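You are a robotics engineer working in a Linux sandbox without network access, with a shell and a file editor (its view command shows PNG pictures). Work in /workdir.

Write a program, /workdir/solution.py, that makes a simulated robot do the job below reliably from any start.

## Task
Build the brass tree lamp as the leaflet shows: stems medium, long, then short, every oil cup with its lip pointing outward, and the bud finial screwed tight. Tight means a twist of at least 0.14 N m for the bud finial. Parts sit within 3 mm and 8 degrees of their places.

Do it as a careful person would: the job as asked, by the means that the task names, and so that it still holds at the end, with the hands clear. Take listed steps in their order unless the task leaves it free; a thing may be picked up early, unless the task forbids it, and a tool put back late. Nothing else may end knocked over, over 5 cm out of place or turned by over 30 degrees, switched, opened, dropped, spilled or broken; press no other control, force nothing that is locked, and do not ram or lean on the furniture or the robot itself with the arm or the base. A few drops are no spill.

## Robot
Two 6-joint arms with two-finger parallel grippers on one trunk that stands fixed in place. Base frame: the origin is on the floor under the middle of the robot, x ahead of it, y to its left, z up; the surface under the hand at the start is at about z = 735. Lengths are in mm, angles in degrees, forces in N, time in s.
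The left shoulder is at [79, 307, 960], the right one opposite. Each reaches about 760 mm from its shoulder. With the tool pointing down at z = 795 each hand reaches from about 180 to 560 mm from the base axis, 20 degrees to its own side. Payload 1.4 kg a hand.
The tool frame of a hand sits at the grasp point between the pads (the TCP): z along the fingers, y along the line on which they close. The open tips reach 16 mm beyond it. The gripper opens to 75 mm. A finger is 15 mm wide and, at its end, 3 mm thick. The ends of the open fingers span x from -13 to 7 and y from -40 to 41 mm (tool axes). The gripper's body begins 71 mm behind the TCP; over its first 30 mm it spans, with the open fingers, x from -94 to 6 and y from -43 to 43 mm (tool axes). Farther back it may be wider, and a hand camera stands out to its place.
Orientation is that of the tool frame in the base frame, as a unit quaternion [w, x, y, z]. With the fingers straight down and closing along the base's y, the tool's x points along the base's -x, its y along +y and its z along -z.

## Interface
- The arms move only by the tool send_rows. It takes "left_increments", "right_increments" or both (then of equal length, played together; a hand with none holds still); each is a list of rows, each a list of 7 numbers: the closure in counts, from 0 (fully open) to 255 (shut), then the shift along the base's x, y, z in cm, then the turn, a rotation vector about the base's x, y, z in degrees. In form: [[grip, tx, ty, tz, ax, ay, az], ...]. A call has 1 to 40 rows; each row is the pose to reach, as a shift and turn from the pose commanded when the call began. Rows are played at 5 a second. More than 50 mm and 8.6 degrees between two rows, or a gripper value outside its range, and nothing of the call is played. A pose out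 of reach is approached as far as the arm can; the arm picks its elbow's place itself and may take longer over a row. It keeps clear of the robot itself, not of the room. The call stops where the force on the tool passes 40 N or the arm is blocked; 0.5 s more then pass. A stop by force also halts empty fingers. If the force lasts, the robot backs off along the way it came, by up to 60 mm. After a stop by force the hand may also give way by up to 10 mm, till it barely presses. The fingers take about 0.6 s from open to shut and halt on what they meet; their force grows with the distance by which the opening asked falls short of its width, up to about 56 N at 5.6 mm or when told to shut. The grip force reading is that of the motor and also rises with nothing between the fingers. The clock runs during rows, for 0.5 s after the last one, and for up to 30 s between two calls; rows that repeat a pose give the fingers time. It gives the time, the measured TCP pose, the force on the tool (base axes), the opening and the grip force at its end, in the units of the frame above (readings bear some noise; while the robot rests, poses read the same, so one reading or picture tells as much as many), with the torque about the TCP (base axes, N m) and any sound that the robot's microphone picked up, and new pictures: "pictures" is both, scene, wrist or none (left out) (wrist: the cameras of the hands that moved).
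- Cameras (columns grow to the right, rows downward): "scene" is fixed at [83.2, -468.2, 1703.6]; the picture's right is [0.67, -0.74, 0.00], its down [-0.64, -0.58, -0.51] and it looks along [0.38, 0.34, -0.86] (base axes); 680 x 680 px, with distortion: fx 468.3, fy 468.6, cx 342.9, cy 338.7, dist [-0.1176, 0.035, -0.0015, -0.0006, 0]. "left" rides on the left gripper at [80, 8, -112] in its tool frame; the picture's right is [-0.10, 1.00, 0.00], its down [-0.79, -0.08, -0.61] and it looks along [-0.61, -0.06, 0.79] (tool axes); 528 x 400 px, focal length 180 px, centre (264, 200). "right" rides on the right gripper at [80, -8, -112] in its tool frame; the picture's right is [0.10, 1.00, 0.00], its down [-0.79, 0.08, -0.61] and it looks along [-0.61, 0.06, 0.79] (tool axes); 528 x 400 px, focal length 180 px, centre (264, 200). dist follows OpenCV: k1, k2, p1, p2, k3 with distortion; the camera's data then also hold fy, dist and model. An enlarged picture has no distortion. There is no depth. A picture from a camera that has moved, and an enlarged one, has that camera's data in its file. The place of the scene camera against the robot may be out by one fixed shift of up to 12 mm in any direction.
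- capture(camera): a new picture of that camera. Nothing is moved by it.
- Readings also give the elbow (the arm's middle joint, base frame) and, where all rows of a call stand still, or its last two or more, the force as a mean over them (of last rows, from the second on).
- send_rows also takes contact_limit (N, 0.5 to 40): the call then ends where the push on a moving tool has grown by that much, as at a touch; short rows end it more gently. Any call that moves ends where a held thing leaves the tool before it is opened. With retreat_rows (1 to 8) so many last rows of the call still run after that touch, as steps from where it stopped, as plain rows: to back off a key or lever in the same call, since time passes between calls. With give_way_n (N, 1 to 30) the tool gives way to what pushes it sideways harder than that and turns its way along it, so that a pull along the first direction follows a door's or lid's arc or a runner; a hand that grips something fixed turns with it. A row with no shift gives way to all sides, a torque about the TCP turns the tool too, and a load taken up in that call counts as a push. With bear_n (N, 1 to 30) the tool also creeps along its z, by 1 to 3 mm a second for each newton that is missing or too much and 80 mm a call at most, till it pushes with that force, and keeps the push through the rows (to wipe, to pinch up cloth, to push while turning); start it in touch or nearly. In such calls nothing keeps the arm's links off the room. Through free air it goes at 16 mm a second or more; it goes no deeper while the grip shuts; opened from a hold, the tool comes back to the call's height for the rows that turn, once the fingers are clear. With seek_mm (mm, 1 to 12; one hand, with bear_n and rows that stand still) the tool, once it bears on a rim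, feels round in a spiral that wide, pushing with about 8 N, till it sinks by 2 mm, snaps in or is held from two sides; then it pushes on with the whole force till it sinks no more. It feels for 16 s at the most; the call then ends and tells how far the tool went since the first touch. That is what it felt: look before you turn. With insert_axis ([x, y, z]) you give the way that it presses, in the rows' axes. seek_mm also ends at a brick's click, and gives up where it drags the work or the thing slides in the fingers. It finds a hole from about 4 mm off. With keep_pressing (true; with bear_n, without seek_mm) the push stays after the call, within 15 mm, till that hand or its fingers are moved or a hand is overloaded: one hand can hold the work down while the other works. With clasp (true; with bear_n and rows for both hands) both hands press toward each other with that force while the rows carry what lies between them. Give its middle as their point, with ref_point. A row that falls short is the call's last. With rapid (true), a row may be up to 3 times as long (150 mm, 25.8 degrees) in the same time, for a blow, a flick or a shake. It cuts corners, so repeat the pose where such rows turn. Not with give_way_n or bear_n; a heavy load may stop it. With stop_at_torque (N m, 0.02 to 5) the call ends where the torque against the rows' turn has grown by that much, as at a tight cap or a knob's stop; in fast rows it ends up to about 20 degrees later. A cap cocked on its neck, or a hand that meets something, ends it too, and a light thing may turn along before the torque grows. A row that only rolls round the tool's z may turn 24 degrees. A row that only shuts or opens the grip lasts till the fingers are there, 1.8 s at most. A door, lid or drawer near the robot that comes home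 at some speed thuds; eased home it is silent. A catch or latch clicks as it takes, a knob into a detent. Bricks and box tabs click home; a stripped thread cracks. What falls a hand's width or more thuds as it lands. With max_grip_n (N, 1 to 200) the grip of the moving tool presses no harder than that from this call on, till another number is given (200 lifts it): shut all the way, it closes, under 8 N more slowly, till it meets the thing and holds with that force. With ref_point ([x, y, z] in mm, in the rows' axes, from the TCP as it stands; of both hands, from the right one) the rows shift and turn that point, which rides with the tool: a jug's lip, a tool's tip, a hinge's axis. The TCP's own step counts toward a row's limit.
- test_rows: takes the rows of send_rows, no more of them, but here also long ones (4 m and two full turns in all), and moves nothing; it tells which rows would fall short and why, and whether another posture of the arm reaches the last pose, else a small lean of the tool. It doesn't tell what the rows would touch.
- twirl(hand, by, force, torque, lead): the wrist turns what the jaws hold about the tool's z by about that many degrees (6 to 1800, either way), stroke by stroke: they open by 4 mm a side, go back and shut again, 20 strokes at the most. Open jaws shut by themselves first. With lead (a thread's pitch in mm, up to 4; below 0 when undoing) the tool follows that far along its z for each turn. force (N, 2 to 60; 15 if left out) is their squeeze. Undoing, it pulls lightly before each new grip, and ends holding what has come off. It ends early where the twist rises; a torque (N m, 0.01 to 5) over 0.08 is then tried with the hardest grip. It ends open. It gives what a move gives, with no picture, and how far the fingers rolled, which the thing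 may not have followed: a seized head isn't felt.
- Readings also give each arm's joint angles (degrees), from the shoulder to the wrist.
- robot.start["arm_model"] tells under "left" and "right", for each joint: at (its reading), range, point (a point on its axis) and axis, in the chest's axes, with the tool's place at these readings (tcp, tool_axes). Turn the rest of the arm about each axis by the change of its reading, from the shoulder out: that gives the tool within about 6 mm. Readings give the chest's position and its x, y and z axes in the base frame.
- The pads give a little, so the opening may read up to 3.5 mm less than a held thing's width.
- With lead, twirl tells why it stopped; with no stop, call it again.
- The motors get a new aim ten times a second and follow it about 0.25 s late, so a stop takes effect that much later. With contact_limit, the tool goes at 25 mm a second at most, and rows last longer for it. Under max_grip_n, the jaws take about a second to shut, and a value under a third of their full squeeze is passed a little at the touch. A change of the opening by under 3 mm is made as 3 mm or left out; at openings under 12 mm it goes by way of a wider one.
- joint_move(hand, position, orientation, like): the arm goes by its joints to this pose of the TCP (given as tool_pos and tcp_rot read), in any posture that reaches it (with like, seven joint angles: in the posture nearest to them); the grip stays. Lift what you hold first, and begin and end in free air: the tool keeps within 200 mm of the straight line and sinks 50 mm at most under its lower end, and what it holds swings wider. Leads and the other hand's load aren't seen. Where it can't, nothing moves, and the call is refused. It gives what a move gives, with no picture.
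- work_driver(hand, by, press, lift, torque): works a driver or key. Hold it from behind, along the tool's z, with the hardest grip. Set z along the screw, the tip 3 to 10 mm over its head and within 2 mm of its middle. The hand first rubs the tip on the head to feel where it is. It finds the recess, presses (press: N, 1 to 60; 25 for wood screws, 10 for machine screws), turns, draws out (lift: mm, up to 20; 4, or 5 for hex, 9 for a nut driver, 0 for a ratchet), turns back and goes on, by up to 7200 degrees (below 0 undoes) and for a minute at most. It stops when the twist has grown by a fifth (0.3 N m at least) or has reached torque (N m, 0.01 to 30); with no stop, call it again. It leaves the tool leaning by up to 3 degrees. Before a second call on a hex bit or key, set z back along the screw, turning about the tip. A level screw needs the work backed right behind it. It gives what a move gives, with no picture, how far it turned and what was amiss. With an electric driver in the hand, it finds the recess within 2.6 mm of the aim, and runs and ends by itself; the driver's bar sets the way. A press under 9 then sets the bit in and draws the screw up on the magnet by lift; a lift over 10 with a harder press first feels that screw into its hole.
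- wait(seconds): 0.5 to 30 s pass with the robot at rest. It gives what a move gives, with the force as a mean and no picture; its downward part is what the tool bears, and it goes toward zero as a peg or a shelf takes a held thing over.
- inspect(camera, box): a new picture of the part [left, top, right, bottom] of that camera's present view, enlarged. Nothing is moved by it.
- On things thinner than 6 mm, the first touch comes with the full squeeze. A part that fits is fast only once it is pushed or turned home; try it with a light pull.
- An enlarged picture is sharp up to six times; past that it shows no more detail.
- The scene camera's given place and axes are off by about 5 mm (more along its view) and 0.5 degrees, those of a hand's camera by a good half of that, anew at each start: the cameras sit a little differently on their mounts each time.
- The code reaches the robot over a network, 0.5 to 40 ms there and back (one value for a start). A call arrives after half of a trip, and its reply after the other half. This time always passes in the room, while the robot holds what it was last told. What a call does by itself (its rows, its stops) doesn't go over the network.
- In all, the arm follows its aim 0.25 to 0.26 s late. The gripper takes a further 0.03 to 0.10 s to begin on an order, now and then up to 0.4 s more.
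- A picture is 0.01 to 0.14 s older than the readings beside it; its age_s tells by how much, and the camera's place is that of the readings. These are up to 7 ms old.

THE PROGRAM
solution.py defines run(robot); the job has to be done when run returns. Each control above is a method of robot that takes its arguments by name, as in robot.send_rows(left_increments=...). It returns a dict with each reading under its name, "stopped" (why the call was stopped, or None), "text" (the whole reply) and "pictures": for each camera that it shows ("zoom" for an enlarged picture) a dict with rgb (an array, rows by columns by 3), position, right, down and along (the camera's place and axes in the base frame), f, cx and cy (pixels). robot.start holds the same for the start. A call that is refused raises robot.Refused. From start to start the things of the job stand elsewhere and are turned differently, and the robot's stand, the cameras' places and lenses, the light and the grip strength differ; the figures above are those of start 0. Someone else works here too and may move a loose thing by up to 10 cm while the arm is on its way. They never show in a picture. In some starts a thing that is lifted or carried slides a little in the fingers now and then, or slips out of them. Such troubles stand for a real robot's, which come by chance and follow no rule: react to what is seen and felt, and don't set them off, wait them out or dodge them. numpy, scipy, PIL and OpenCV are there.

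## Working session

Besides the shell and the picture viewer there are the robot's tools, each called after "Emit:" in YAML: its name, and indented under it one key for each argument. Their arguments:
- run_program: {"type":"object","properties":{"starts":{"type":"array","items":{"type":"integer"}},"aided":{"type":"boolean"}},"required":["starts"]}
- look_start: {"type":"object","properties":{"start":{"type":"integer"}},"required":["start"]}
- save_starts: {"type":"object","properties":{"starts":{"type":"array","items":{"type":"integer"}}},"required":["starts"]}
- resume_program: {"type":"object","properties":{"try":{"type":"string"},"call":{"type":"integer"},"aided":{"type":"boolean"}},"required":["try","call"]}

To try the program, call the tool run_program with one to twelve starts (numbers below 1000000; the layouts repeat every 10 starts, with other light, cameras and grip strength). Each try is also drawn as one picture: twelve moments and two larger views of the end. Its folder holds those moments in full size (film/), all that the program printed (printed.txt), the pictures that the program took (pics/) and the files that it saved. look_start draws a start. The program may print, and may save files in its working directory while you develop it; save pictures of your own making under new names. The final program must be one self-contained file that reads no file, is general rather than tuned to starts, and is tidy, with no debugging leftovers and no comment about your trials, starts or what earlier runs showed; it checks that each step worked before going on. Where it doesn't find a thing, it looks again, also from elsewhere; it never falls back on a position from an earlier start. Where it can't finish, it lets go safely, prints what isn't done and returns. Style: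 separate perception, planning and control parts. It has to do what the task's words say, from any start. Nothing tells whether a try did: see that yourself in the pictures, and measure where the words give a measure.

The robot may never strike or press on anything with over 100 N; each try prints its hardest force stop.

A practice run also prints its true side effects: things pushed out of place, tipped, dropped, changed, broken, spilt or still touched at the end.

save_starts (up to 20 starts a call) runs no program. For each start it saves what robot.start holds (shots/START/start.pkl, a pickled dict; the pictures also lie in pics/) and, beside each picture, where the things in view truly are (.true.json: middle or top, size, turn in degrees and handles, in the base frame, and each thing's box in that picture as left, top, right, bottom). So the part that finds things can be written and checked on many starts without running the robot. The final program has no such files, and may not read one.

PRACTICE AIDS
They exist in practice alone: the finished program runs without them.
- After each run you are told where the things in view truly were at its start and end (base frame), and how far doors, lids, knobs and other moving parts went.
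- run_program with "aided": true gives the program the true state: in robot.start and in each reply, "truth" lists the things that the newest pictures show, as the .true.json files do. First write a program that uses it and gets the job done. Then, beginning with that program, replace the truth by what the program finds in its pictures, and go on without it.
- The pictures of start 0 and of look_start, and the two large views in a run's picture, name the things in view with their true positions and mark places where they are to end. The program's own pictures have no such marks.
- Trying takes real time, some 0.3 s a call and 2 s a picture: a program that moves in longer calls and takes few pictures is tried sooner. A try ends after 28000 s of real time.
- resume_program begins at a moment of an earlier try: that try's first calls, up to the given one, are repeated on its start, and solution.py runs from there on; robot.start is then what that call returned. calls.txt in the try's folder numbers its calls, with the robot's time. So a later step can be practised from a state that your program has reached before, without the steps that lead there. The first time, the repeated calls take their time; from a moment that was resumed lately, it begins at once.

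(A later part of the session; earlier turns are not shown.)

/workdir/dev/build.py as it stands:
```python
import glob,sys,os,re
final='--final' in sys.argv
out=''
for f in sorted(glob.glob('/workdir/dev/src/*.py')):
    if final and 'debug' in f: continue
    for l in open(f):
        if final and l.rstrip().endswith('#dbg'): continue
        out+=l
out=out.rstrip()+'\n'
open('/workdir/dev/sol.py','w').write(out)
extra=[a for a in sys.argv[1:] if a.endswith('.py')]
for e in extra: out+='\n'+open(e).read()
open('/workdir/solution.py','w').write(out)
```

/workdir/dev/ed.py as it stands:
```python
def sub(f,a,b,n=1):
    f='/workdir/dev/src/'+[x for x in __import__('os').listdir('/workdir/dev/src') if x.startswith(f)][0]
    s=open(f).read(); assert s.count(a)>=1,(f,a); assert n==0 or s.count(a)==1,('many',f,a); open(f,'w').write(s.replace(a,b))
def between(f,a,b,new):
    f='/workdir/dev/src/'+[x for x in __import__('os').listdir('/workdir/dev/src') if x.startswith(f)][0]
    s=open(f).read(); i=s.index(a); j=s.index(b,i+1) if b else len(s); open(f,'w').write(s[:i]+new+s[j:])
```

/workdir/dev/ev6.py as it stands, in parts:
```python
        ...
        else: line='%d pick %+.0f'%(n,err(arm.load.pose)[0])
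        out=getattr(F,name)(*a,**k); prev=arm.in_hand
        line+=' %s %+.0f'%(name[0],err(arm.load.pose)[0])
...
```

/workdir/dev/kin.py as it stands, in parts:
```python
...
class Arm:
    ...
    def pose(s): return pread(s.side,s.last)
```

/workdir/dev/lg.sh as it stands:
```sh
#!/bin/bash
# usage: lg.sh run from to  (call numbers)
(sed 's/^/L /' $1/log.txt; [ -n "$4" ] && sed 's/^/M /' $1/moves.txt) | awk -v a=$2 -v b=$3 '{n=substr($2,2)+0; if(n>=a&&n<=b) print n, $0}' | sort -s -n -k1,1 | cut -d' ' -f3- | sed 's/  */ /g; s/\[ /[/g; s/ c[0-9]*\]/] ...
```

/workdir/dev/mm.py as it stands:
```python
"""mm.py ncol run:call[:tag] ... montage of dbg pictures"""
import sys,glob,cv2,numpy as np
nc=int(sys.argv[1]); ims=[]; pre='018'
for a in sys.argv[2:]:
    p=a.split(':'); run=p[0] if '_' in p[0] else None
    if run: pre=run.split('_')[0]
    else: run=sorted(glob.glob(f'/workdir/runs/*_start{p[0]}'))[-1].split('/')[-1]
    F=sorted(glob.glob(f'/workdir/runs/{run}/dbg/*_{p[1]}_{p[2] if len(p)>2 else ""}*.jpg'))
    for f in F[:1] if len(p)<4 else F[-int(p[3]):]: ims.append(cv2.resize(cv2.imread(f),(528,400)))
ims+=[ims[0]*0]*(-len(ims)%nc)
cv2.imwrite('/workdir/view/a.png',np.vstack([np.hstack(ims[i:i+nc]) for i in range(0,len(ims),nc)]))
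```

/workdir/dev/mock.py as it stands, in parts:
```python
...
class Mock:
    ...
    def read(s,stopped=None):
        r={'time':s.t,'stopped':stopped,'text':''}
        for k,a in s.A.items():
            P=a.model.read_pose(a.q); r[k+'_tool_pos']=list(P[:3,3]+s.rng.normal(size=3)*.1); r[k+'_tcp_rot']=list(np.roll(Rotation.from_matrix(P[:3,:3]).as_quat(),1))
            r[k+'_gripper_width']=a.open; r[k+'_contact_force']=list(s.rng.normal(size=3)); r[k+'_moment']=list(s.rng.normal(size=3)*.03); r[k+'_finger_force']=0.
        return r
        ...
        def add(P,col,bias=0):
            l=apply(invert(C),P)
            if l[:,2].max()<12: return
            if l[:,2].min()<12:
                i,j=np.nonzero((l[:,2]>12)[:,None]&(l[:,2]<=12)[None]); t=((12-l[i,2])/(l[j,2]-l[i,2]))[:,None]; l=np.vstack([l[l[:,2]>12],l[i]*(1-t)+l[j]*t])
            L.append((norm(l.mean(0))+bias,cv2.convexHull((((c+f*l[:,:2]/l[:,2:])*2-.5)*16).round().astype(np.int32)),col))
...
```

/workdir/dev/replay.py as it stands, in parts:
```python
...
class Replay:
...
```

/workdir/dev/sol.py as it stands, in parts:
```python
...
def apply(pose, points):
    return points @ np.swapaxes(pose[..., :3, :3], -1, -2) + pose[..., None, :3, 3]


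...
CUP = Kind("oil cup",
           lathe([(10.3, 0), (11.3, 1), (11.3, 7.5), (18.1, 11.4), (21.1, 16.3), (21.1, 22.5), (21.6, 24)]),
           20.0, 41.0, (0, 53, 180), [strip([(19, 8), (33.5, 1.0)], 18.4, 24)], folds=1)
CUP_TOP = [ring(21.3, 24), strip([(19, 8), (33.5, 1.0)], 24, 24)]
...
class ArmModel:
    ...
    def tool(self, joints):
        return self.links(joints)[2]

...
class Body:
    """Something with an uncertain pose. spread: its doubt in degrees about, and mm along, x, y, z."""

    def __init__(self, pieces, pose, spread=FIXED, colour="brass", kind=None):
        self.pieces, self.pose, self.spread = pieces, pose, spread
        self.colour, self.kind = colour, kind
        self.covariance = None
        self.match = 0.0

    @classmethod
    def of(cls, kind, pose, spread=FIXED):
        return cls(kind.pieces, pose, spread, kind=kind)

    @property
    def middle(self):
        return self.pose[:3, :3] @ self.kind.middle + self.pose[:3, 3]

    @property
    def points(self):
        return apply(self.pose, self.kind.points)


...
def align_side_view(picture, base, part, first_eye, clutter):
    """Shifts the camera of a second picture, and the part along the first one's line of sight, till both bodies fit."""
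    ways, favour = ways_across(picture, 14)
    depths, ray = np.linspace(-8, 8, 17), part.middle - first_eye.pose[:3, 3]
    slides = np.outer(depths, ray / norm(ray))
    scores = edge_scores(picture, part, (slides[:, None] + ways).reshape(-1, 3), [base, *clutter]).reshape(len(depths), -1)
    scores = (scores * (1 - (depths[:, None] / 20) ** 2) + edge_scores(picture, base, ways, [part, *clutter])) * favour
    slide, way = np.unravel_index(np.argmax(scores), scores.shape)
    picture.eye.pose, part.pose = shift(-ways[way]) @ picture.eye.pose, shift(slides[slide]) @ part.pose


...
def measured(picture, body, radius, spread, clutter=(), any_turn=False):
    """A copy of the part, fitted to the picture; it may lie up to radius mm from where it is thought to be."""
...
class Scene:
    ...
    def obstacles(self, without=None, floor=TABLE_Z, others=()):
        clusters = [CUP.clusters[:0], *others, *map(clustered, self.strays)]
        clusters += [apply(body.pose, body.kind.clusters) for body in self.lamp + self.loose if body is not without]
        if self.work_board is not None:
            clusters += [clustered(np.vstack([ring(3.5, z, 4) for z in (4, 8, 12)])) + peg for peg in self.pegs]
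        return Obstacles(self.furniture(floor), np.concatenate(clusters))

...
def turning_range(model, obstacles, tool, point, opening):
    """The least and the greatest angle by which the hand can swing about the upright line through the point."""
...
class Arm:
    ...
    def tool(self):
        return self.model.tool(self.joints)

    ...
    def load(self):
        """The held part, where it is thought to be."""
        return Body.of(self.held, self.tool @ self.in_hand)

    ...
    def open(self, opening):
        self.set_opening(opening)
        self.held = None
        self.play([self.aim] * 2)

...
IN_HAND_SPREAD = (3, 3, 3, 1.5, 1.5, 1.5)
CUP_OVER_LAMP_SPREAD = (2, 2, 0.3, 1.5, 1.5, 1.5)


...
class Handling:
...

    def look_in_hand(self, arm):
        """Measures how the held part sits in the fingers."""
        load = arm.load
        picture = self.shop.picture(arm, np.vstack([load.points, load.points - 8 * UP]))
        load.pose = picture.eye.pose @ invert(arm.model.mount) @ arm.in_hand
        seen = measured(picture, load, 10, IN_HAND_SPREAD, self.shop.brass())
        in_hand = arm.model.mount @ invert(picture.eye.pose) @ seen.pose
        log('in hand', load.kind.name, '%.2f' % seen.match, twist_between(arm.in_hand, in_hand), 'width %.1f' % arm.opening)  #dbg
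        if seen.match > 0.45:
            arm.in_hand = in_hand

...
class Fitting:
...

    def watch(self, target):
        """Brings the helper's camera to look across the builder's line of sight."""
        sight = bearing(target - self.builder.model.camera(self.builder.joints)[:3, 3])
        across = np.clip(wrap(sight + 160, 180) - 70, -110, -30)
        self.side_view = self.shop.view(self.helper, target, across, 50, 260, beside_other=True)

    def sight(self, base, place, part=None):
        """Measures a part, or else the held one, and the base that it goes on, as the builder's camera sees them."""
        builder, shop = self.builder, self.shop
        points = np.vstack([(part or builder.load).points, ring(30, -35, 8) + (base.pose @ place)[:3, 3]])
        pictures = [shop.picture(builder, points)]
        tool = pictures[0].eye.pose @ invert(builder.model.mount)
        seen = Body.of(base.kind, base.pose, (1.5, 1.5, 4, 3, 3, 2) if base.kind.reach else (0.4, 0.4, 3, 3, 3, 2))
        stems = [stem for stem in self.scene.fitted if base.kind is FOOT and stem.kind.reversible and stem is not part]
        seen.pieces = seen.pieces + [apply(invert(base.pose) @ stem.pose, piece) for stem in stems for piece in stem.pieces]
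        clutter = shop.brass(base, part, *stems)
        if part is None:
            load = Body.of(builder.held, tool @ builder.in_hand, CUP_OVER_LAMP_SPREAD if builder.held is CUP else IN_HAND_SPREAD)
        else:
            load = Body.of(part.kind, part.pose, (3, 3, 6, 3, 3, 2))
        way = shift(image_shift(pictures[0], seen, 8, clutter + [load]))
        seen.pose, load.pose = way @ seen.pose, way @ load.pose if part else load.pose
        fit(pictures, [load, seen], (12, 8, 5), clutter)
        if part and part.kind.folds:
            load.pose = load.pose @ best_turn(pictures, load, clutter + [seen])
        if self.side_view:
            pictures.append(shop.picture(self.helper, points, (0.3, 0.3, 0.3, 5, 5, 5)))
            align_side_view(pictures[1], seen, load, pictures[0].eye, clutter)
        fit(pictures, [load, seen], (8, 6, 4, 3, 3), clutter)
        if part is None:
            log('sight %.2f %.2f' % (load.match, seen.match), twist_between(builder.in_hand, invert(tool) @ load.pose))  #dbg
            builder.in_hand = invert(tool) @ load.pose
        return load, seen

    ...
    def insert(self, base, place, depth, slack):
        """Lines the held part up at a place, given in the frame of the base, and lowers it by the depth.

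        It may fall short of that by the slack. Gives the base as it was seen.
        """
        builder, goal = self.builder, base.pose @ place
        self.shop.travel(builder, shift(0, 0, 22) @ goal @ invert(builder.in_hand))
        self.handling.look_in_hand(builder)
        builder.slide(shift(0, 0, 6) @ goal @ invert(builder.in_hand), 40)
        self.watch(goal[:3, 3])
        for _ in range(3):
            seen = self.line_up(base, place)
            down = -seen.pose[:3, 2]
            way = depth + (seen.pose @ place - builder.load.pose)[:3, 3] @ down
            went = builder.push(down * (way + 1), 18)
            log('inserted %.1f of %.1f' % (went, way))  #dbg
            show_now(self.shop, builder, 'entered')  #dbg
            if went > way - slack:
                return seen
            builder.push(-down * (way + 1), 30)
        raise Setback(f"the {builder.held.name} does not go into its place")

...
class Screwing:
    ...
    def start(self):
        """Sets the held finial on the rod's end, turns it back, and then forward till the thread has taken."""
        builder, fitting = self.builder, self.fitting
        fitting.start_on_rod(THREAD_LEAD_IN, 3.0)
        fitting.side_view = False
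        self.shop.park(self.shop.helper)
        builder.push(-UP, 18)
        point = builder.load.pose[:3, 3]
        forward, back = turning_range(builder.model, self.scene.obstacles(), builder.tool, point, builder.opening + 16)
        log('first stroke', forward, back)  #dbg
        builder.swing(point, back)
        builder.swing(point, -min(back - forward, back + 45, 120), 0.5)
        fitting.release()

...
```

```bash
cd /workdir/dev; cat > e1.py <<'EOF'
from ed import *
sub('f_','''CUP_OVER_LAMP_SPREAD = (2, 2, 0.3, 1.5, 1.5, 1.5)
''','''CUP_OVER_LAMP_SPREAD = (2, 2, 0.4, 1.5, 1.5, 1.5)
''')
sub('g_','''tool @ builder.in_hand, CUP_OVER_LAMP_SPREAD if builder.held is CUP else IN_HAND_SPREAD)''','''tool @ builder.in_hand, self.load_spread)''')
sub('g_','''    def watch(self, target):''','''    @property
    def load_spread(self):
        """A cup's lip does not stand out against the brass of the lamp, so what is known of it counts for more."""
        return CUP_OVER_LAMP_SPREAD if self.builder.held is CUP else IN_HAND_SPREAD

    def watch(self, target):''')
sub('g_','def look_in_hand(self, arm):','def look_in_hand(self, arm, spread=IN_HAND_SPREAD):')
sub('g_','measured(picture, load, 10, IN_HAND_SPREAD, ','measured(picture, load, 10, spread, ')
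sub('g_','self.handling.look_in_hand(builder)','self.handling.look_in_hand(builder, self.load_spread)')
sub('c_','''    depths, ray = np.linspace(-8, 8, 17), part.middle''','''    depths, ray = np.linspace(-1, 1, 17) * (4 if part.kind is CUP else 8), part.middle''')
sub('g_','''        point = builder.load.pose[:3, 3]
        forward, back = turning_range(builder.model, self.scene.obstacles(), builder.tool, point, builder.opening + 16)
''','''        point, aim = builder.load.pose[:3, 3], builder.model.tool(builder.aim)
        forward, back = turning_range(builder.model, self.scene.obstacles(), aim, point, builder.opening + 16)
''')
EOF
python3 e1.py; python3 build.py
sed -i "s/out=getattr(F,name)(\*a,\*\*k); prev/if name=='look_in_hand' and len(a)==1 and arm.held is CUP and F.scene.foot and norm((arm.load.middle-F.scene.foot.pose[:3,3])[:2])<100 and arm.load.middle[2]>840 and prev is not None: a=(*a,CUP_OVER_LAMP_SPREAD)\n        out=getattr(F,name)(*a,**k); prev/" ev6.py
python3 ev6.py cup 30 31 33 34 36 38 | cut -c1-150 | tail -12; cd ..;  dev/lg.sh runs/018_start33 190 232 | grep -v "fit learn\|line up\|sight" | cut -c1-170
```

```text
33 592 pick +0 l -0 l +0 s +0 s +1 s +0 s +1 s +1 s +1 | [ 0.7 -1.4  2.   1.  54.  -0.4  0.2]
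33 750 pick +2 l +0 l +0 s +14 s +11 l +1 | [-0.1 -2.6 15.7 10.6 43.3  0.1  0.6]
33 879 pick +1 l +1 l +1 s +12 s +9 s +7 s +8 s +8 s +9 s +10 s +11 s +10 l +10 | [-3.7 -3.  13.7  9.3 48.9  7.8  0.9]
33 981 pick +0 l -2 l -1 s -1 s -1 s -1 s -1 | [ 0.6 -1.   2.6 -2.2 53.3  0.2  1. ]
36 338 pick -1 l +1 l +1 s +1 s +0 | [-1.7  1.3  2.6  0.5 54.7  0.1 -0.1]
38 241 pick -1 l -1 l -1 s -1 s -0 s -1 | [-0.3 -1.2  2.4  0.2 52.  -1.5 -1.1]
38 425 pick -0 l -0 l -0 s -0 s -1 s +0 | [ 1.3 -1.9  1.9  0.  55.8  1.2  0. ]
38 667 pick +0 l +0 l -0 s +1 s +1 s -0 s +0 | [ 1.2 -1.   1.   0.6 54.6 -1.2 -0.2]
45 depth across z yaw match tilt baseyaw
mean [ 0.35 -0.18  2.36  0.7  62.97 -0.13 -0.04] 
sd [1.05 0.95 2.78 2.43 7.69 1.73 0.44] 
max [ 3.7   2.98 15.68 10.6  76.33  7.78  1.07]
[191 252s] look oil cup 0.92 [-0.17 0.15 -0.23 0.5 -0.32 -2.52]
[194 257s] gripped oil cup width 40.5 of 41.0 [-0.07 0.08 0.28 0.18 -1.44 -0.23]
[196 259s] in hand oil cup 0.86 [-1.35 1.03 -0.57 1.54 0.89 -0.88] width 40.5
[201 264s] in hand oil cup 0.72 [1.94 -4.95 1.27 4.23 -0.26 -2.05] width 40.5
[205 269s] down F [-0.5 2.1 0.7] M [-0.01 0. -0.04] lag [0.14 0.17 -0.04 -0.5 -1.2 0.7]
[209 272s] look oil cup 0.11 [-0.04 0.04 -130.9 0.37 -18.21 0.36]
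[209 272s] MOVE oil cup(280,-67 t0) r c5 a=16 wp=16 az=80 -> goal
[213 284s] look oil cup 0.59 [-0.19 -0. 2.19 4.09 -15.84 1.14]
[215 286s] look oil cup 0.00 [0. 0. 0. -1.02 5.83 -0.94]
[215 286s] SETBACK the oil cup is not under the hand 
[215 286s] ==== CKPT setting a cup on the four-armed crown
[222 294s] found oil cup [361.67 -52.69 747.23] tilt 0 yaw 103 match 0.83
[228 299s] found oil cup [358.55 -56.03 748.18] tilt 0 yaw 101 match 0.69
[228 299s] MOVE oil cup(359,-56 t0) r c5 a=16 wp=16 az=81 -> goal
[231 304s] look oil cup 0.57 [0.02 -0.05 -0.03 0.21 4.7 0.54]
```

```bash
cd /workdir; python3 - <<'EOF'
import sys; sys.path.insert(0,'dev')
from replay import Replay
import numpy as np
R=Replay('/workdir/runs/018_start33')
for n in range(199,216):
    if n in R.C:
        r=R.C[n][3]; c=min((t for t in r['truth'] if t['name']=='oil cup'),key=lambda t:np.hypot(t['centre'][0]-285,t['centre'][1]+70))
        print(n,r['left_tool_pos'],r['left_gripper_width'],c['centre'],c['tilt'],c['yaw'],r['stopped'])
EOF
python3 dev/mm.py 3 33:201 33:205 33:209
```

```text
Traceback (most recent call last):
  File "<stdin>", line 7, in <module>
ValueError: min() iterable argument is empty
```

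View /workdir/view/a.png

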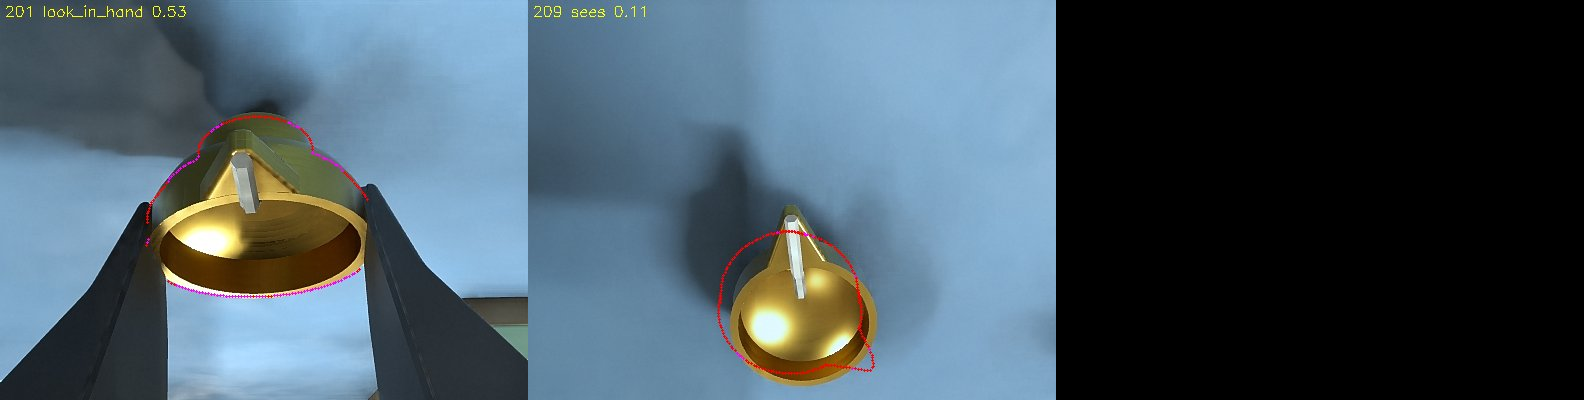

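```bash
cd /workdir; (python3 dev/mock.py 2 > /tmp/m2.txt 2>&1 & python3 dev/mock.py 7 1 move slip > /tmp/m7.txt 2>&1; wait); tail -8 /tmp/m2.txt | cut -c1-200; tail -12 /tmp/m7.txt | cut -c1-200; cat dev/src/y_debug.py
```

```text
Setback in setting a cup on the four-armed crown: the oil cup is not where it was
Setback in setting a cup on the four-armed crown: the oil cup is not where it was
Setback in setting a cup on the four-armed crown: the oil cup is not where it was
Setback in setting a cup on the four-armed crown: the oil cup is not where it was
Setback in setting a cup on the four-armed crown: the oil cup is not where it was
Setback in setting a cup on the four-armed crown: the oil cup is not where it was
Not done: setting a cup on the four-armed crown; fitting the long stem; fitting the three-armed crown; setting a cup on the three-armed crown; fitting the short stem; fitting the bud finial; tightenin
mock time 579.2999999999968 cpu 175.02240011
Setback in setting a cup on the three-armed crown: no way to take the oil cup
Setback in setting a cup on the three-armed crown: no way to take the oil cup
Setback in setting a cup on the three-armed crown: no way to take the oil cup
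Setback in setting a cup on the three-armed crown: no way to take the oil cup
Setback in setting a cup on the three-armed crown: no way to take the oil cup
Setback in setting a cup on the three-armed crown: no way to take the oil cup
Setback in setting a cup on the three-armed crown: no way to take the oil cup
Setback in setting a cup on the three-armed crown: no way to take the oil cup
Setback in setting a cup on the three-armed crown: no way to take the oil cup
Setback in setting a cup on the three-armed crown: no way to take the oil cup
Not done: setting a cup on the three-armed crown; fitting the short stem; fitting the bud finial; tightening the finial
mock time 910.5000000000517 cpu 213.67830751
import pickle, time, os, sys, traceback
np.set_printoptions(precision=2, suppress=True, linewidth=170)
NAMES={'medium lamp stem':MEDIUM,'long lamp stem':LONG,'short lamp stem':SHORT,'four-armed crown':LOWER_CROWN,'three-armed crown':UPPER_CROWN,'brass oil cup':CUP,'bud finial':FINIAL,'lamp foot':FOOT}
class D:
    calls=0; t=0; n=0; shots=[]; truth={}; on=False
def log(*a):
    if D.on: print('[%d %.0fs c%.0f]'%(D.calls,D.t,time.process_time()),*a,file=open('log.txt','a'),flush=True)
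class Spy:
    def __init__(s,robot): s.r=robot; s.start=robot.start; s.Refused=robot.Refused; D.on=True; s.note(robot.start)
    def note(s,r):
        D.t=r.get('time',D.t)
        if r.get('truth'): D.truth=r['truth']
    def __getattr__(s,name):
        def call(**kw):
            r=getattr(s.r,name)(**kw); D.calls+=1; s.note(r)
            if r.get('stopped'): log('STOPPED',r['stopped'])
            if name not in('capture','inspect'): pickle.dump((D.calls,name,kw,{k:v for k,v in r.items() if k not in('pictures',)}),open('calls.pkl','ab'))
            extra=[l for l in r['text'].split('\n') if not l.startswith(('time:','left_','right_','chest','stopped')) and 'joints allow' not in l]
            if extra and name=='send_rows' and any(extra): log('TEXT',' / '.join(extra)[:300])
            return r
        return call
def overlay(p,bodies,clutter=()):
    im=p.rgb.copy()
    for b in bodies:
        pts,uv,n=p.outline(b,p.mask([*clutter,*[o for o in bodies if o is not b and o.colour=='brass']]))
        if not len(pts): continue
        off,w=p.edge_offsets(b.colour,uv,n,3)
        for (u,v),o,ww in zip(uv,off,w): cv2.circle(im,(int(round(u)),int(round(v))),1 if p.focal>250 else 0,(255,0,255) if abs(o)<1.5 and ww>.3 else (255,0,0),-1)
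    return im
def show(tag,p,bodies,clutter=()):
    if not D.on: return
    im=overlay(p,bodies,clutter); cv2.putText(im,'%d %s'%(D.calls,tag),(4,16),0,.5,(255,255,0),1)
    os.makedirs('dbg',exist_ok=True); D.n+=1; cv2.imwrite('dbg/%03d_%d_%s.jpg'%(D.n,D.calls,tag.split()[0]),im[...,::-1],[1,85])
_fit=fit
def fit(pictures,bodies,reaches,clutter=()):
    e0=[p.eye.pose for p in pictures]; _fit(pictures,bodies,reaches,clutter)
    if not D.on: return
    who=sys._getframe(1).f_code.co_name
    if who=='track': who=sys._getframe(3).f_code.co_name
    if who not in('explain_blob','<genexpr>') and reaches[-1]<=3:
        for p,e in zip(pictures,e0): show(who+' '+' '.join('%.2f'%b.match for b in bodies),p,bodies,clutter)
        if who in('learn_posture','find_mount','find_foot','measure_board'): log('  fit',who,np.array([b.match for b in bodies]),*[twist_between(e,p.eye.pose) for p,e in zip(pictures,e0) if max(p.eye.spread)>0])
_find=find_parts
def find_parts(pictures,wanted,known,*a):
    F=_find(pictures,wanted,known,*a)
    for p in pictures: show('find',p,F,known)
    for b in F: log('  found',b.kind.name,b.middle,'tilt %.0f yaw %.0f match %.2f'%(tilt_of(b.pose),bearing(b.pose[:3,0]),b.match))
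    return F
def describe(m,part):
    u=invert(m.grasp)[:3,2]; T=part.pose@m.grasp
    return '%s(%.0f,%.0f t%.0f) %s c%.0f a=%.0f%s wp=%.0f az=%.0f -> %s'%(part.kind.name,*part.middle[:2],tilt_of(part.pose),m.arm.side[0],m.cost,np.degrees(np.arctan2(-u[0],-u[2])),' END' if abs(u[1])>.9 else '',angle_between(T[:3,2],-UP),bearing(T[:3,1])-90,'goal' if m.stop is None else '(%.0f,%.0f t%.0f)'%(*m.stop[:2,3],tilt_of(m.stop)))
def show_now(shop,arm,tag):
    log(tag,'F',arm.reading('contact_force'),'M',arm.reading('moment'),'lag',arm.lag)
    show(tag,shop.picture(arm,ring(60,0,8)+arm.tool[:3,3]),shop.scene.lamp+shop.loads)

_play=Arm.play
def play(self,rows,**o):
    c=self.commanded; r=_play(self,rows,**o); want=self.model.read_pose(np.asarray(rows)[-1])
    if D.on: print('[%d %.0fs]'%(D.calls,D.t),self.side[0],len(rows),'lag',twist_between(want,self.read_pose),'F',self.reading('contact_force'),'M',self.reading('moment'),'w %.1f'%self.opening,'q',self.joints.round(),o or '',r or '',file=open('moves.txt','a'))
    return r
Arm.play=play
KINDS={k.name:k for k in KIT+[FOOT]}
class Pk(pickle.Pickler):
    def persistent_id(s,o):
        if isinstance(o,Kind): return 'K'+o.name
        if isinstance(o,Spy): return 'R'
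        if isinstance(o,type) and o.__name__ in globals() and globals()[o.__name__] is o and o.__module__==Body.__module__: return 'C'+o.__name__
    def reducer_override(s,o):
        if type(o).__module__==Body.__module__ and hasattr(o,'__dict__') and not isinstance(o,type) and not callable(o):
            return (object.__new__,(type(o),),{k:v for k,v in o.__dict__.items() if k!='reply'})
        return NotImplemented
def checkpoint(A,tag):
    log('==== CKPT',tag); os.makedirs('ck',exist_ok=True)
    try:
        with open('ck/%d.pkl'%D.calls,'wb') as f: Pk(f).dump(A)
    except Exception as e: log('ckpt failed',repr(e))
def restore(robot,path):
    class U(pickle.Unpickler):
        def persistent_load(s,i): return KINDS[i[1:]] if i[0]=='K' else robot if i=='R' else globals()[i[1:]]
    A=U(open(path,'rb')).load(); D.calls=int(os.path.basename(path)[:-4])
    r=robot.start if 'right_tool_pos' in robot.start else robot.wait(seconds=.5)
    for arm in (A.shop.builder,A.shop.helper): arm.reply=r
    return A
RESUME=None
def resumed(robot,A):
    return restore(robot,RESUME) if RESUME else A
```

```bash
cd /workdir; cat dev/mock.py; grep -n "CUP" dev/src/b_models.py
```

```text
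"""Local stand-in for the robot: kinematics with errors + flat renderer. usage: mock.py layout [seed] [move] [slip]"""
import sys,os,runpy,pickle,json,time,traceback
os.environ['OMP_NUM_THREADS']='1'
sys.path.insert(0,'/workdir/dev')
import io,contextlib
with contextlib.redirect_stdout(io.StringIO()):
    from p1 import *
class Refused(Exception): pass
class Mock:
    Refused=Refused
    def __init__(s,layout,seed,flags):
        s.rng=rng=np.random.default_rng(seed); s.flags=flags; st=pickle.load(open(f'/workdir/shots/{layout}/start.pkl','rb')); s.sc=scene_of(layout,rng); s.t=0; s.A={}
        while sum(b.kind is CUP for b in s.sc.loose)<7:
            p=s.sc.parts_board.pose[:3,3]+[rng.uniform(-80,80),rng.uniform(0,140),0]
            if min(norm(b.middle[:2]-p[:2])-b.kind.radius for b in s.sc.loose)>40: s.sc.loose.append(Body.of(CUP,shift(p)@turn('z',rng.uniform(0,360))))
        s.parts=s.sc.loose
        for side in('left','right'):
            a=A(side); a.cmd=pread(side,st); a.mount=invert(a.cmd)@cam_pose(st['pictures'][side]); a.model.mount=nudge(a.mount,rng.normal(size=6)*[.2,.2,.2,2.3,1.5,1.8])
            a.model._use(rng.normal(size=18)*([.4]*3+[7]*3+[1.7]*6+[0]*6)); a.q=a.model.read_joints(a.cmd); a.open=75.; a.held=None; s.A[side]=a
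        s.start={**s.read(),'arm_model':st['arm_model'],'chest position':st['chest position'],'pictures':{k:s.shot(k) for k in s.A},'truth':[]}
    def read(s,stopped=None):
        r={'time':s.t,'stopped':stopped,'text':''}
        for k,a in s.A.items():
            P=a.model.read_pose(a.q); r[k+'_tool_pos']=list(P[:3,3]+s.rng.normal(size=3)*.1); r[k+'_tcp_rot']=list(np.roll(Rotation.from_matrix(P[:3,:3]).as_quat(),1))
            r[k+'_gripper_width']=a.open; r[k+'_contact_force']=list(s.rng.normal(size=3)); r[k+'_moment']=list(s.rng.normal(size=3)*.03); r[k+'_finger_force']=0.
        return r
    def shot(s,side,b=(0,0,528,400)):
        a=s.A[side]; k=528/(b[2]-b[0]); f=179.8*k; c=(np.array([264,200])-b[:2])*k; C=a.model.camera(a.q); im=np.empty((800,1056,3),np.uint8); im[:]=(120,150,190); L=[]
        def add(P,col,bias=0):
            l=apply(invert(C),P)
            if l[:,2].max()<12: return
            if l[:,2].min()<12:
                i,j=np.nonzero((l[:,2]>12)[:,None]&(l[:,2]<=12)[None]); t=((12-l[i,2])/(l[j,2]-l[i,2]))[:,None]; l=np.vstack([l[l[:,2]>12],l[i]*(1-t)+l[j]*t])
            L.append((norm(l.mean(0))+bias,cv2.convexHull((((c+f*l[:,:2]/l[:,2:])*2-.5)*16).round().astype(np.int32)),col))
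        for bd in s.sc.boards: add(apply(bd.pose,bd.pieces[0]),(70,110,75),1e4)
        for bd in [s.sc.foot]+s.parts:
            for p in bd.pieces: add(apply(bd.pose,p),(200,160,50))
        for o in s.A.values():
            T=o.model.tool(o.q)
            for F in finger_poses(o.open):
                for p in FINGER_PIECES: add(apply(T@F,p),(45,45,45),-100*(o is a))
            for p in HAND_PIECES: add(apply(T,p),(45,45,45))
        for _,h,col in sorted(L,key=lambda x:-x[0]): cv2.fillConvexPoly(im,h,col,shift=4)
        R=a.model.read_pose(a.q)@a.mount
        return dict(rgb=cv2.GaussianBlur(cv2.resize(im,(528,400),interpolation=cv2.INTER_AREA),(0,0),.6),f=f,cx=c[0],cy=c[1],position=list(R[:3,3]),right=list(R[:3,0]),down=list(R[:3,1]),along=list(R[:3,2]))
    def capture(s,camera): return {'text':'','pictures':{camera:s.shot(camera)}}
    def inspect(s,camera,box):
        assert 0<=box[0]<box[2]<=528 and 0<=box[1]<box[3]<=400,box
        return {'text':'','pictures':{'zoom':s.shot(camera,np.array(box))}}
    def wait(s,seconds): s.t+=seconds; return s.read()
    def settle(s,b):
        P=b.pose
        if b.kind.reversible and P[2,2]<-.7: P=P@shift(b.kind.middle)@turn('y',180)@shift(-b.kind.middle)
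        foot=s.sc.foot.pose[:3,3]; up=aligned(P,UP)
        if norm(P[:2,3]-foot[:2])<4 and tilt_of(P)<10:
            z=787+sum(o.kind.height for o in s.parts if o is not b and norm(o.pose[:2,3]-foot[:2])<1)
            if b.kind is FINIAL: z=max(z,min(P[2,3]+.3,975))
            print('   MOCK on rod',b.kind.name,'off',P[:3,3]-[*foot[:2],z],'tilt %.1f yaw %.0f'%(tilt_of(P),bearing(P[:3,0]))); b.pose=make_pose(up[:3,:3],[*foot[:2],z]); return
        for o in s.parts:
            for S in sockets_of(o):
                if b.kind is CUP and norm(S[:2,3]-P[:2,3])<4: print('   MOCK in socket',twist_between(S,P)); b.pose=make_pose(up[:3,:3],S[:3,3]); return
        if tilt_of(P)<20: P=up
        dz=s.sc.support(b.middle)-apply(P,b.kind.corners)[:,2].min(); b.pose=shift(0,0,dz)@P; print('   MOCK set down',b.kind.name,b.middle,'fall %.1f'%-dz)
    def send_rows(s,pictures=None,**kw):
        (key,rows),=[(k,v) for k,v in kw.items() if k.endswith('increments')]; a=s.A[key.split('_')[0]]; assert 1<=len(rows)<=40; c0=prev=a.cmd; stopped=None
        for r in rows:
            assert 0<=r[0]<=255; P=nudge(c0,np.r_[r[4:],np.array(r[1:4])*10]); t=twist_between(prev,P); assert norm(t[:3])<=8.6 and norm(t[3:])<=50,t; prev=P
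            q=a.model.read_joints(P); assert a.model.leeway(q)>-1.5,q; a.q=q; T=a.model.tool(q); want=75*(1-r[0]/255); s.t+=.2
            if a.held:
                a.held.pose=T@a.inh
                if want>a.open: b=a.held; a.held=None; s.settle(b)
                elif norm(a.held.middle[:2]-s.sc.foot.pose[:2,3])<8: pass
                elif 'slip' in s.flags and s.rng.random()<.02: a.inh=nudge(a.inh,s.rng.normal(size=6)*[0,4,0,2,0,2]); print('   MOCK slide')
                elif 'drop' in s.flags and s.rng.random()<.004: b=a.held; a.held=None; print('   MOCK DROP'); s.settle(b); stopped='the held thing left the tool'; a.open=0; break
            if not a.held:
                for b in s.parts if want<a.open else []:
                    l=apply(invert(T)@b.pose,b.kind.corners if b.kind is not CUP and not b.kind.reach else np.vstack(b.pieces[:2] if b.kind.reach else b.pieces[:-1])); m=(l[:,2]<16)&(l[:,0]<7)&(l[:,2]>-20)&(l[:,0]>-20)
                    g=apply(invert(T)@b.pose,np.array([[0,0,b.kind.grip_height],b.kind.middle]))
                    if norm((g-GRIP_POINT)*[1,.6,1]).min()<7 and want<np.ptp(l[m,1]):
                        print('   MOCK grip',b.kind.name,g[0]-GRIP_POINT); a.held=b; a.inh=shift(0,-(l[m,1].max()+l[m,1].min())/2,0)@invert(T)@b.pose; want=np.ptp(l[m,1])-.5; break
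                a.open=want
            sc=copy.copy(s.sc); sc.loose=[b for b in s.parts if b is not a.held and norm(apply(invert(T),b.middle[None])[0]-GRIP_POINT)>18]
            c=sc.obstacles().clearance(a.model.shells(q[None],a.open))[0]
            if c<0.3:
                sh=a.model.shells(q[None],a.open); ob=sc.obstacles()
                who=[('solid%d'%i,k) for i,so in enumerate(ob.solids) for k in range(len(sh)) if Obstacles([so],ob.clusters[:0]).clearance([sh[k]])[0]<.3]+[(b.kind.name,k) for b in sc.loose+[sc.foot] for k in range(len(sh)) if Obstacles([],apply(b.pose,b.kind.clusters)).clearance([sh[k]])[0]<.3]
                print('   MOCK COLLISION %.1f'%c,a.side,T[:3,3],'z',T[:3,2],who)
            if 'move' in s.flags:
                for b in s.parts:
                    if 130<norm(b.middle-T[:3,3])<170 and b.middle[2]<780 and not hasattr(b,'mv'):
                        b.mv=1
                        for _ in range(20*(s.rng.random()<.3)):
                            p=b.middle+heading(s.rng.uniform(0,360))*s.rng.uniform(40,100)
                            if 330<p[0]<600 and abs(s.sc.edge_distance(p))>20 and p[1]<s.sc.parts_board.pose[1,3]+150 and min(norm(o.points[:,:2]-p[:2]).min() for o in s.parts+[s.sc.foot] if o is not b)>b.kind.radius+10: b.pose=shift(p-b.middle)@b.pose; print('   MOCK MOVED'); s.settle(b); break
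        if 'stop_at_torque' in kw:
            s.strokes=getattr(s,'strokes',0)+1
            if s.strokes>19: stopped='the torque grew'
        elif getattr(s,'strokes',0)>19 and a.held and a.held.kind is FINIAL and len(rows)<3: a.q=a.model.read_joints(nudge(prev,np.r_[0,0,3.,0,0,0]))
        a.cmd=prev; s.t+=.5; a.q=a.q+s.rng.normal(size=6)*.06
        if a.held: a.held.pose=a.model.tool(a.q)@a.inh
        return s.read(stopped)
if __name__=='__main__':
    os.chdir('/workdir'); m=Mock(int(sys.argv[1]),int(sys.argv[2]) if len(sys.argv)>2 else 0,sys.argv[3:]); d='/tmp/mock'+sys.argv[1]; os.system(f'rm -rf {d}; mkdir -p {d}'); os.chdir(d)
    runpy.run_path('/workdir/solution.py')['run'](m); print('mock time',m.t,'cpu',time.process_time())
71:CUP = Kind("oil cup",
74:CUP_TOP = [ring(21.3, 24), strip([(19, 8), (33.5, 1.0)], 24, 24)]
86:KIT = [CUP] * 7 + STACK
```

```bash
cd /workdir; python3 - <<'EOF'
s=open('dev/mock.py').read()
s=s.replace("""            for p in bd.pieces: add(apply(bd.pose,p),(200,160,50))
""","""            n0=len(L)
            for p in bd.pieces: add(apply(bd.pose,p),(120,100,30) if bd.kind is CUP else (200,160,50))
            if bd.kind is CUP and len(L)>n0 and (C[:3,3]-bd.pose[:3,3])@bd.pose[:3,2]>24:
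                d=min(x[0] for x in L[n0:]); n1=len(L)
                for p in CUP_TOP: add(apply(bd.pose,p),(215,170,60))
                L[n1:]=[(d-.01,)+x[1:] for x in L[n1:]]
""")
s=s.replace("np.r_[0,0,3.,0,0,0]","np.r_[0,0,5.,0,0,0]")
open('dev/mock.py','w').write(s)
EOF
(python3 dev/mock.py 2 > /tmp/m2.txt 2>&1 & python3 dev/mock.py 7 1 move slip > /tmp/m7.txt 2>&1; wait); grep -c Setback /tmp/m2.txt /tmp/m7.txt; tail -5 /tmp/m2.txt | cut -c1-200; grep -v "MOCK grip\|set down" /tmp/m7.txt | cut -c1-160 | tail -40
```

```text
/tmp/m2.txt:1
/tmp/m7.txt:0
   MOCK on rod bud finial off [ 0.59  0.25 -0.96] tilt 0.2 yaw -136
   MOCK grip bud finial [-0.43 -0.25  0.15]
   MOCK on rod bud finial off [-0.22  0.13 -0.3 ] tilt 0.0 yaw -154
The lamp is built and the finial is tight.
mock time 992.1000000000691 cpu 73.46676058
   MOCK COLLISION -10.3 right [ 341.82 -345.51  796.53] z [-0.34  0.27 -0.9 ] [('four-armed crown', 2), ('oil cup', 0), ('oil cup', 2)]
   MOCK COLLISION -10.5 right [ 341.78 -345.49  787.6 ] z [-0.34  0.27 -0.9 ] [('four-armed crown', 2), ('oil cup', 0)]
   MOCK COLLISION -10.5 right [ 341.87 -345.46  787.47] z [-0.34  0.27 -0.9 ] [('four-armed crown', 2), ('oil cup', 0)]
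   MOCK COLLISION -10.5 right [ 341.96 -345.43  787.33] z [-0.34  0.27 -0.9 ] [('four-armed crown', 2), ('oil cup', 0)]
   MOCK COLLISION -10.0 right [ 341.97 -345.44  783.9 ] z [-0.34  0.27 -0.9 ] [('four-armed crown', 2), ('oil cup', 0)]
   MOCK COLLISION -8.2 right [ 341.98 -345.44  777.06] z [-0.34  0.27 -0.9 ] [('oil cup', 0)]
   MOCK COLLISION -2.6 right [ 342.   -345.45  770.21] z [-0.34  0.27 -0.9 ] [('oil cup', 0)]
   MOCK COLLISION -0.7 right [ 342.   -345.45  768.18] z [-0.34  0.27 -0.9 ] [('oil cup', 0)]
   MOCK COLLISION -10.1 right [ 341.96 -345.44  784.66] z [-0.34  0.27 -0.9 ] [('oil cup', 0)]
   MOCK COLLISION -7.3 right [ 341.93 -345.42  801.13] z [-0.34  0.27 -0.9 ] [('oil cup', 0), ('oil cup', 2)]
   MOCK COLLISION -9.8 right [ 341.89 -345.41  817.6 ] z [-0.34  0.27 -0.9 ] [('oil cup', 0), ('oil cup', 2)]
   MOCK COLLISION -6.3 right [ 341.85 -345.4   834.06] z [-0.34  0.27 -0.9 ] [('oil cup', 2)]
   MOCK COLLISION -1.1 right [ 341.81 -345.38  850.5 ] z [-0.34  0.27 -0.9 ] [('oil cup', 2)]
   MOCK slide
   MOCK slide
   MOCK on rod short stem off [ 0.47 -0.37  5.56] tilt 0.3 yaw 26
   MOCK on rod bud finial off [ 0.53  0.74 -0.3 ] tilt 0.2 yaw -21
   MOCK on rod bud finial off [ 0.21 -0.65 -0.3 ] tilt 0.4 yaw -171
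   MOCK on rod bud finial off [ 0.12  0.25 -0.3 ] tilt 0.4 yaw 39
   MOCK on rod bud finial off [ 0.16 -0.11 -0.3 ] tilt 0.4 yaw -111
   MOCK on rod bud finial off [ 0.14 -0.01 -0.3 ] tilt 0.4 yaw 99
   MOCK on rod bud finial off [ 0.09  0.4  -0.3 ] tilt 0.4 yaw -51
   MOCK on rod bud finial off [ 0.14  0.04 -0.3 ] tilt 0.4 yaw 159
   MOCK on rod bud finial off [ 0.17 -0.23 -0.3 ] tilt 0.4 yaw 9
   MOCK on rod bud finial off [ 0.15 -0.05 -0.3 ] tilt 0.4 yaw -141
   MOCK on rod bud finial off [ 0.19 -0.25 -0.77] tilt 0.4 yaw 69
   MOCK on rod bud finial off [ 0.18 -0.25 -0.87] tilt 0.4 yaw -81
   MOCK on rod bud finial off [ 0.11  0.2  -0.87] tilt 0.4 yaw 129
   MOCK on rod bud finial off [ 0.17 -0.07 -0.87] tilt 0.4 yaw -21
   MOCK on rod bud finial off [ 0.17 -0.14 -0.87] tilt 0.4 yaw -171
   MOCK on rod bud finial off [ 0.21 -0.61 -0.87] tilt 0.4 yaw 39
   MOCK on rod bud finial off [ 0.21 -0.57 -0.87] tilt 0.4 yaw -111
   MOCK on rod bud finial off [ 0.14  0.13 -0.87] tilt 0.4 yaw 99
   MOCK on rod bud finial off [ 0.2  -0.35 -0.87] tilt 0.4 yaw -51
   MOCK on rod bud finial off [ 0.18 -0.44 -0.87] tilt 0.4 yaw 159
   MOCK on rod bud finial off [ 0.17 -0.11 -0.87] tilt 0.4 yaw 9
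   MOCK on rod bud finial off [ 0.14 -0.03 -0.87] tilt 0.4 yaw -141
   MOCK on rod bud finial off [-0.03 -0.03 -0.3 ] tilt 0.1 yaw -159
The lamp is built and the finial is tight.
mock time 1011.9000000000724 cpu 76.434070638
```

```bash
cd /workdir; grep -n "MOVED\|COLLISION\|on rod\|socket\|MOCK grip\|set down" /tmp/m7.txt | cut -c1-150 | head -70 | awk 'NR<=70' | grep -v "grip oil" | head -50; grep -n "short stem" /tmp/mock7/log.txt | cut -c1-170
```

```text
1:   MOCK grip medium stem [ 1.57 -1.46  4.6 ]
3:   MOCK set down medium stem [387.57 -79.62 754.26] fall -2.1
4:   MOCK grip medium stem [-0.09  0.17  0.69]
8:   MOCK on rod medium stem off [-0.25  0.25  6.02] tilt 0.2 yaw 165
9:   MOCK grip bud finial [ 2.21 -1.04  3.81]
10:   MOCK set down bud finial [ 324.75 -593.62  751.14] fall -1.4
11:   MOCK grip four-armed crown [-0.07  0.11  0.64]
12:   MOCK on rod four-armed crown off [-0.31 -0.01  5.71] tilt 0.1 yaw -135
14:   MOCK set down oil cup [321.27 -46.75 747.  ] fall -1.1
18:   MOCK in socket [-0.16 -0.12 -0.03  0.15  0.6  -1.6 ]
21:   MOCK set down oil cup [319.18 -10.9  747.  ] fall -2.1
24:   MOCK in socket [-0.48 -1.24 -0.04  2.73 -1.37  1.55]
26:   MOCK set down oil cup [468.18  79.83 759.  ] fall -1.1
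29:   MOCK in socket [-2.3  -3.18 -0.11  0.7  -0.34  2.83]
31:   MOCK set down oil cup [395.14  85.1  759.  ] fall -1.7
35:   MOCK in socket [ 1.06 -1.19 -0.03  1.09  0.69 -1.44]
36:   MOCK grip long stem [-0.06 -0.03  0.53]
37:   MOCK on rod long stem off [-0.1   0.91  2.93] tilt 0.1 yaw -69
38:   MOCK grip three-armed crown [-0.08 -0.    0.67]
39:   MOCK on rod three-armed crown off [ 0.38 -0.23  5.17] tilt 0.2 yaw 120
42:   MOCK set down oil cup [471.66  82.17 759.  ] fall -1.0
46:   MOCK in socket [ 0.02 -3.87  0.19 -0.46  0.8   2.02]
49:   MOCK set down oil cup [320.32  -9.38 747.  ] fall -2.0
54:   MOCK in socket [-0.94 -0.66 -0.05  0.71 -2.47  1.43]
55:   MOCK COLLISION -1.5 left [355.1  267.88 778.26] z [-0.45 -0.12 -0.88] [('oil cup', 2)]
57:   MOCK set down oil cup [467.6  81.7 759. ] fall -0.3
59:   MOCK in socket [-0.22  0.   -0.18  0.43 -0.54 -0.6 ]
60:   MOCK COLLISION -0.2 right [ 342.06 -345.64  850.07] z [-0.34  0.27 -0.9 ] [('oil cup', 2)]
61:   MOCK COLLISION -9.1 right [ 341.99 -345.6   832.23] z [-0.34  0.27 -0.9 ] [('oil cup', 2)]
62:   MOCK COLLISION -9.4 right [ 341.91 -345.56  814.39] z [-0.34  0.27 -0.9 ] [('four-armed crown', 2), ('oil cup', 0), ('oil cup', 2)]
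63:   MOCK COLLISION -10.3 right [ 341.82 -345.51  796.53] z [-0.34  0.27 -0.9 ] [('four-armed crown', 2), ('oil cup', 0), ('oil cup', 2)]
64:   MOCK COLLISION -10.5 right [ 341.78 -345.49  787.6 ] z [-0.34  0.27 -0.9 ] [('four-armed crown', 2), ('oil cup', 0)]
65:   MOCK COLLISION -10.5 right [ 341.87 -345.46  787.47] z [-0.34  0.27 -0.9 ] [('four-armed crown', 2), ('oil cup', 0)]
66:   MOCK COLLISION -10.5 right [ 341.96 -345.43  787.33] z [-0.34  0.27 -0.9 ] [('four-armed crown', 2), ('oil cup', 0)]
67:   MOCK COLLISION -10.0 right [ 341.97 -345.44  783.9 ] z [-0.34  0.27 -0.9 ] [('four-armed crown', 2), ('oil cup', 0)]
68:   MOCK COLLISION -8.2 right [ 341.98 -345.44  777.06] z [-0.34  0.27 -0.9 ] [('oil cup', 0)]
69:   MOCK COLLISION -2.6 right [ 342.   -345.45  770.21] z [-0.34  0.27 -0.9 ] [('oil cup', 0)]
70:   MOCK grip short stem [-0.08 -0.02  0.7 ]
71:   MOCK COLLISION -0.7 right [ 342.   -345.45  768.18] z [-0.34  0.27 -0.9 ] [('oil cup', 0)]
72:   MOCK COLLISION -10.1 right [ 341.96 -345.44  784.66] z [-0.34  0.27 -0.9 ] [('oil cup', 0)]
73:   MOCK COLLISION -7.3 right [ 341.93 -345.42  801.13] z [-0.34  0.27 -0.9 ] [('oil cup', 0), ('oil cup', 2)]
74:   MOCK COLLISION -9.8 right [ 341.89 -345.41  817.6 ] z [-0.34  0.27 -0.9 ] [('oil cup', 0), ('oil cup', 2)]
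75:   MOCK COLLISION -6.3 right [ 341.85 -345.4   834.06] z [-0.34  0.27 -0.9 ] [('oil cup', 2)]
76:   MOCK COLLISION -1.1 right [ 341.81 -345.38  850.5 ] z [-0.34  0.27 -0.9 ] [('oil cup', 2)]
79:   MOCK on rod short stem off [ 0.47 -0.37  5.56] tilt 0.3 yaw 26
80:   MOCK grip bud finial [-0.38  0.18  0.81]
81:   MOCK on rod bud finial off [ 0.53  0.74 -0.3 ] tilt 0.2 yaw -21
82:   MOCK grip bud finial [-0.38  0.21  1.38]
83:   MOCK on rod bud finial off [ 0.21 -0.65 -0.3 ] tilt 0.4 yaw -171
84:   MOCK grip bud finial [-0.08  0.19  0.99]
39:[61 68s c23]   found short stem [ 337.22 -335.31  751.75] tilt 90 yaw -126 match 0.87
72:[117 130s c26] behind short stem 1.892248554002405 2.664656221981397
329:[605 667s c65] ==== CKPT fitting the short stem
330:[605 667s c65] MOVE short stem(337,-335 t90) r c16 a=66 wp=26 az=-17 -> goal
332:[608 670s c66] look short stem 0.96 [-0.   -0.01 -0.04 -0.44  0.17 -0.51]
333:[610 671s c66] look short stem 0.97 [-0.   -0.01  0.01  0.17  0.06 -0.28]
334:[613 675s c67] gripped short stem width 32.1 of 32.6 [ 0.05 -0.02  0.06  0.29  0.4   0.28]
335:[615 677s c67] in hand short stem 0.97 [ 0.    0.09 -0.01 -0.07  0.02  0.39] width 32.1
336:[617 681s c67] in hand short stem 0.72 [ 0.12  1.44 -0.26  6.18 -0.11 -3.32] width 32.1
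344:[635 696s c68] CHECK short stem 0.97 0.94 [ 0.02  0.04 -0.53 -0.01  0.01  0.02] base [ 0.02  0.2   0.07  0.43  0.88 -0.7 ]
```

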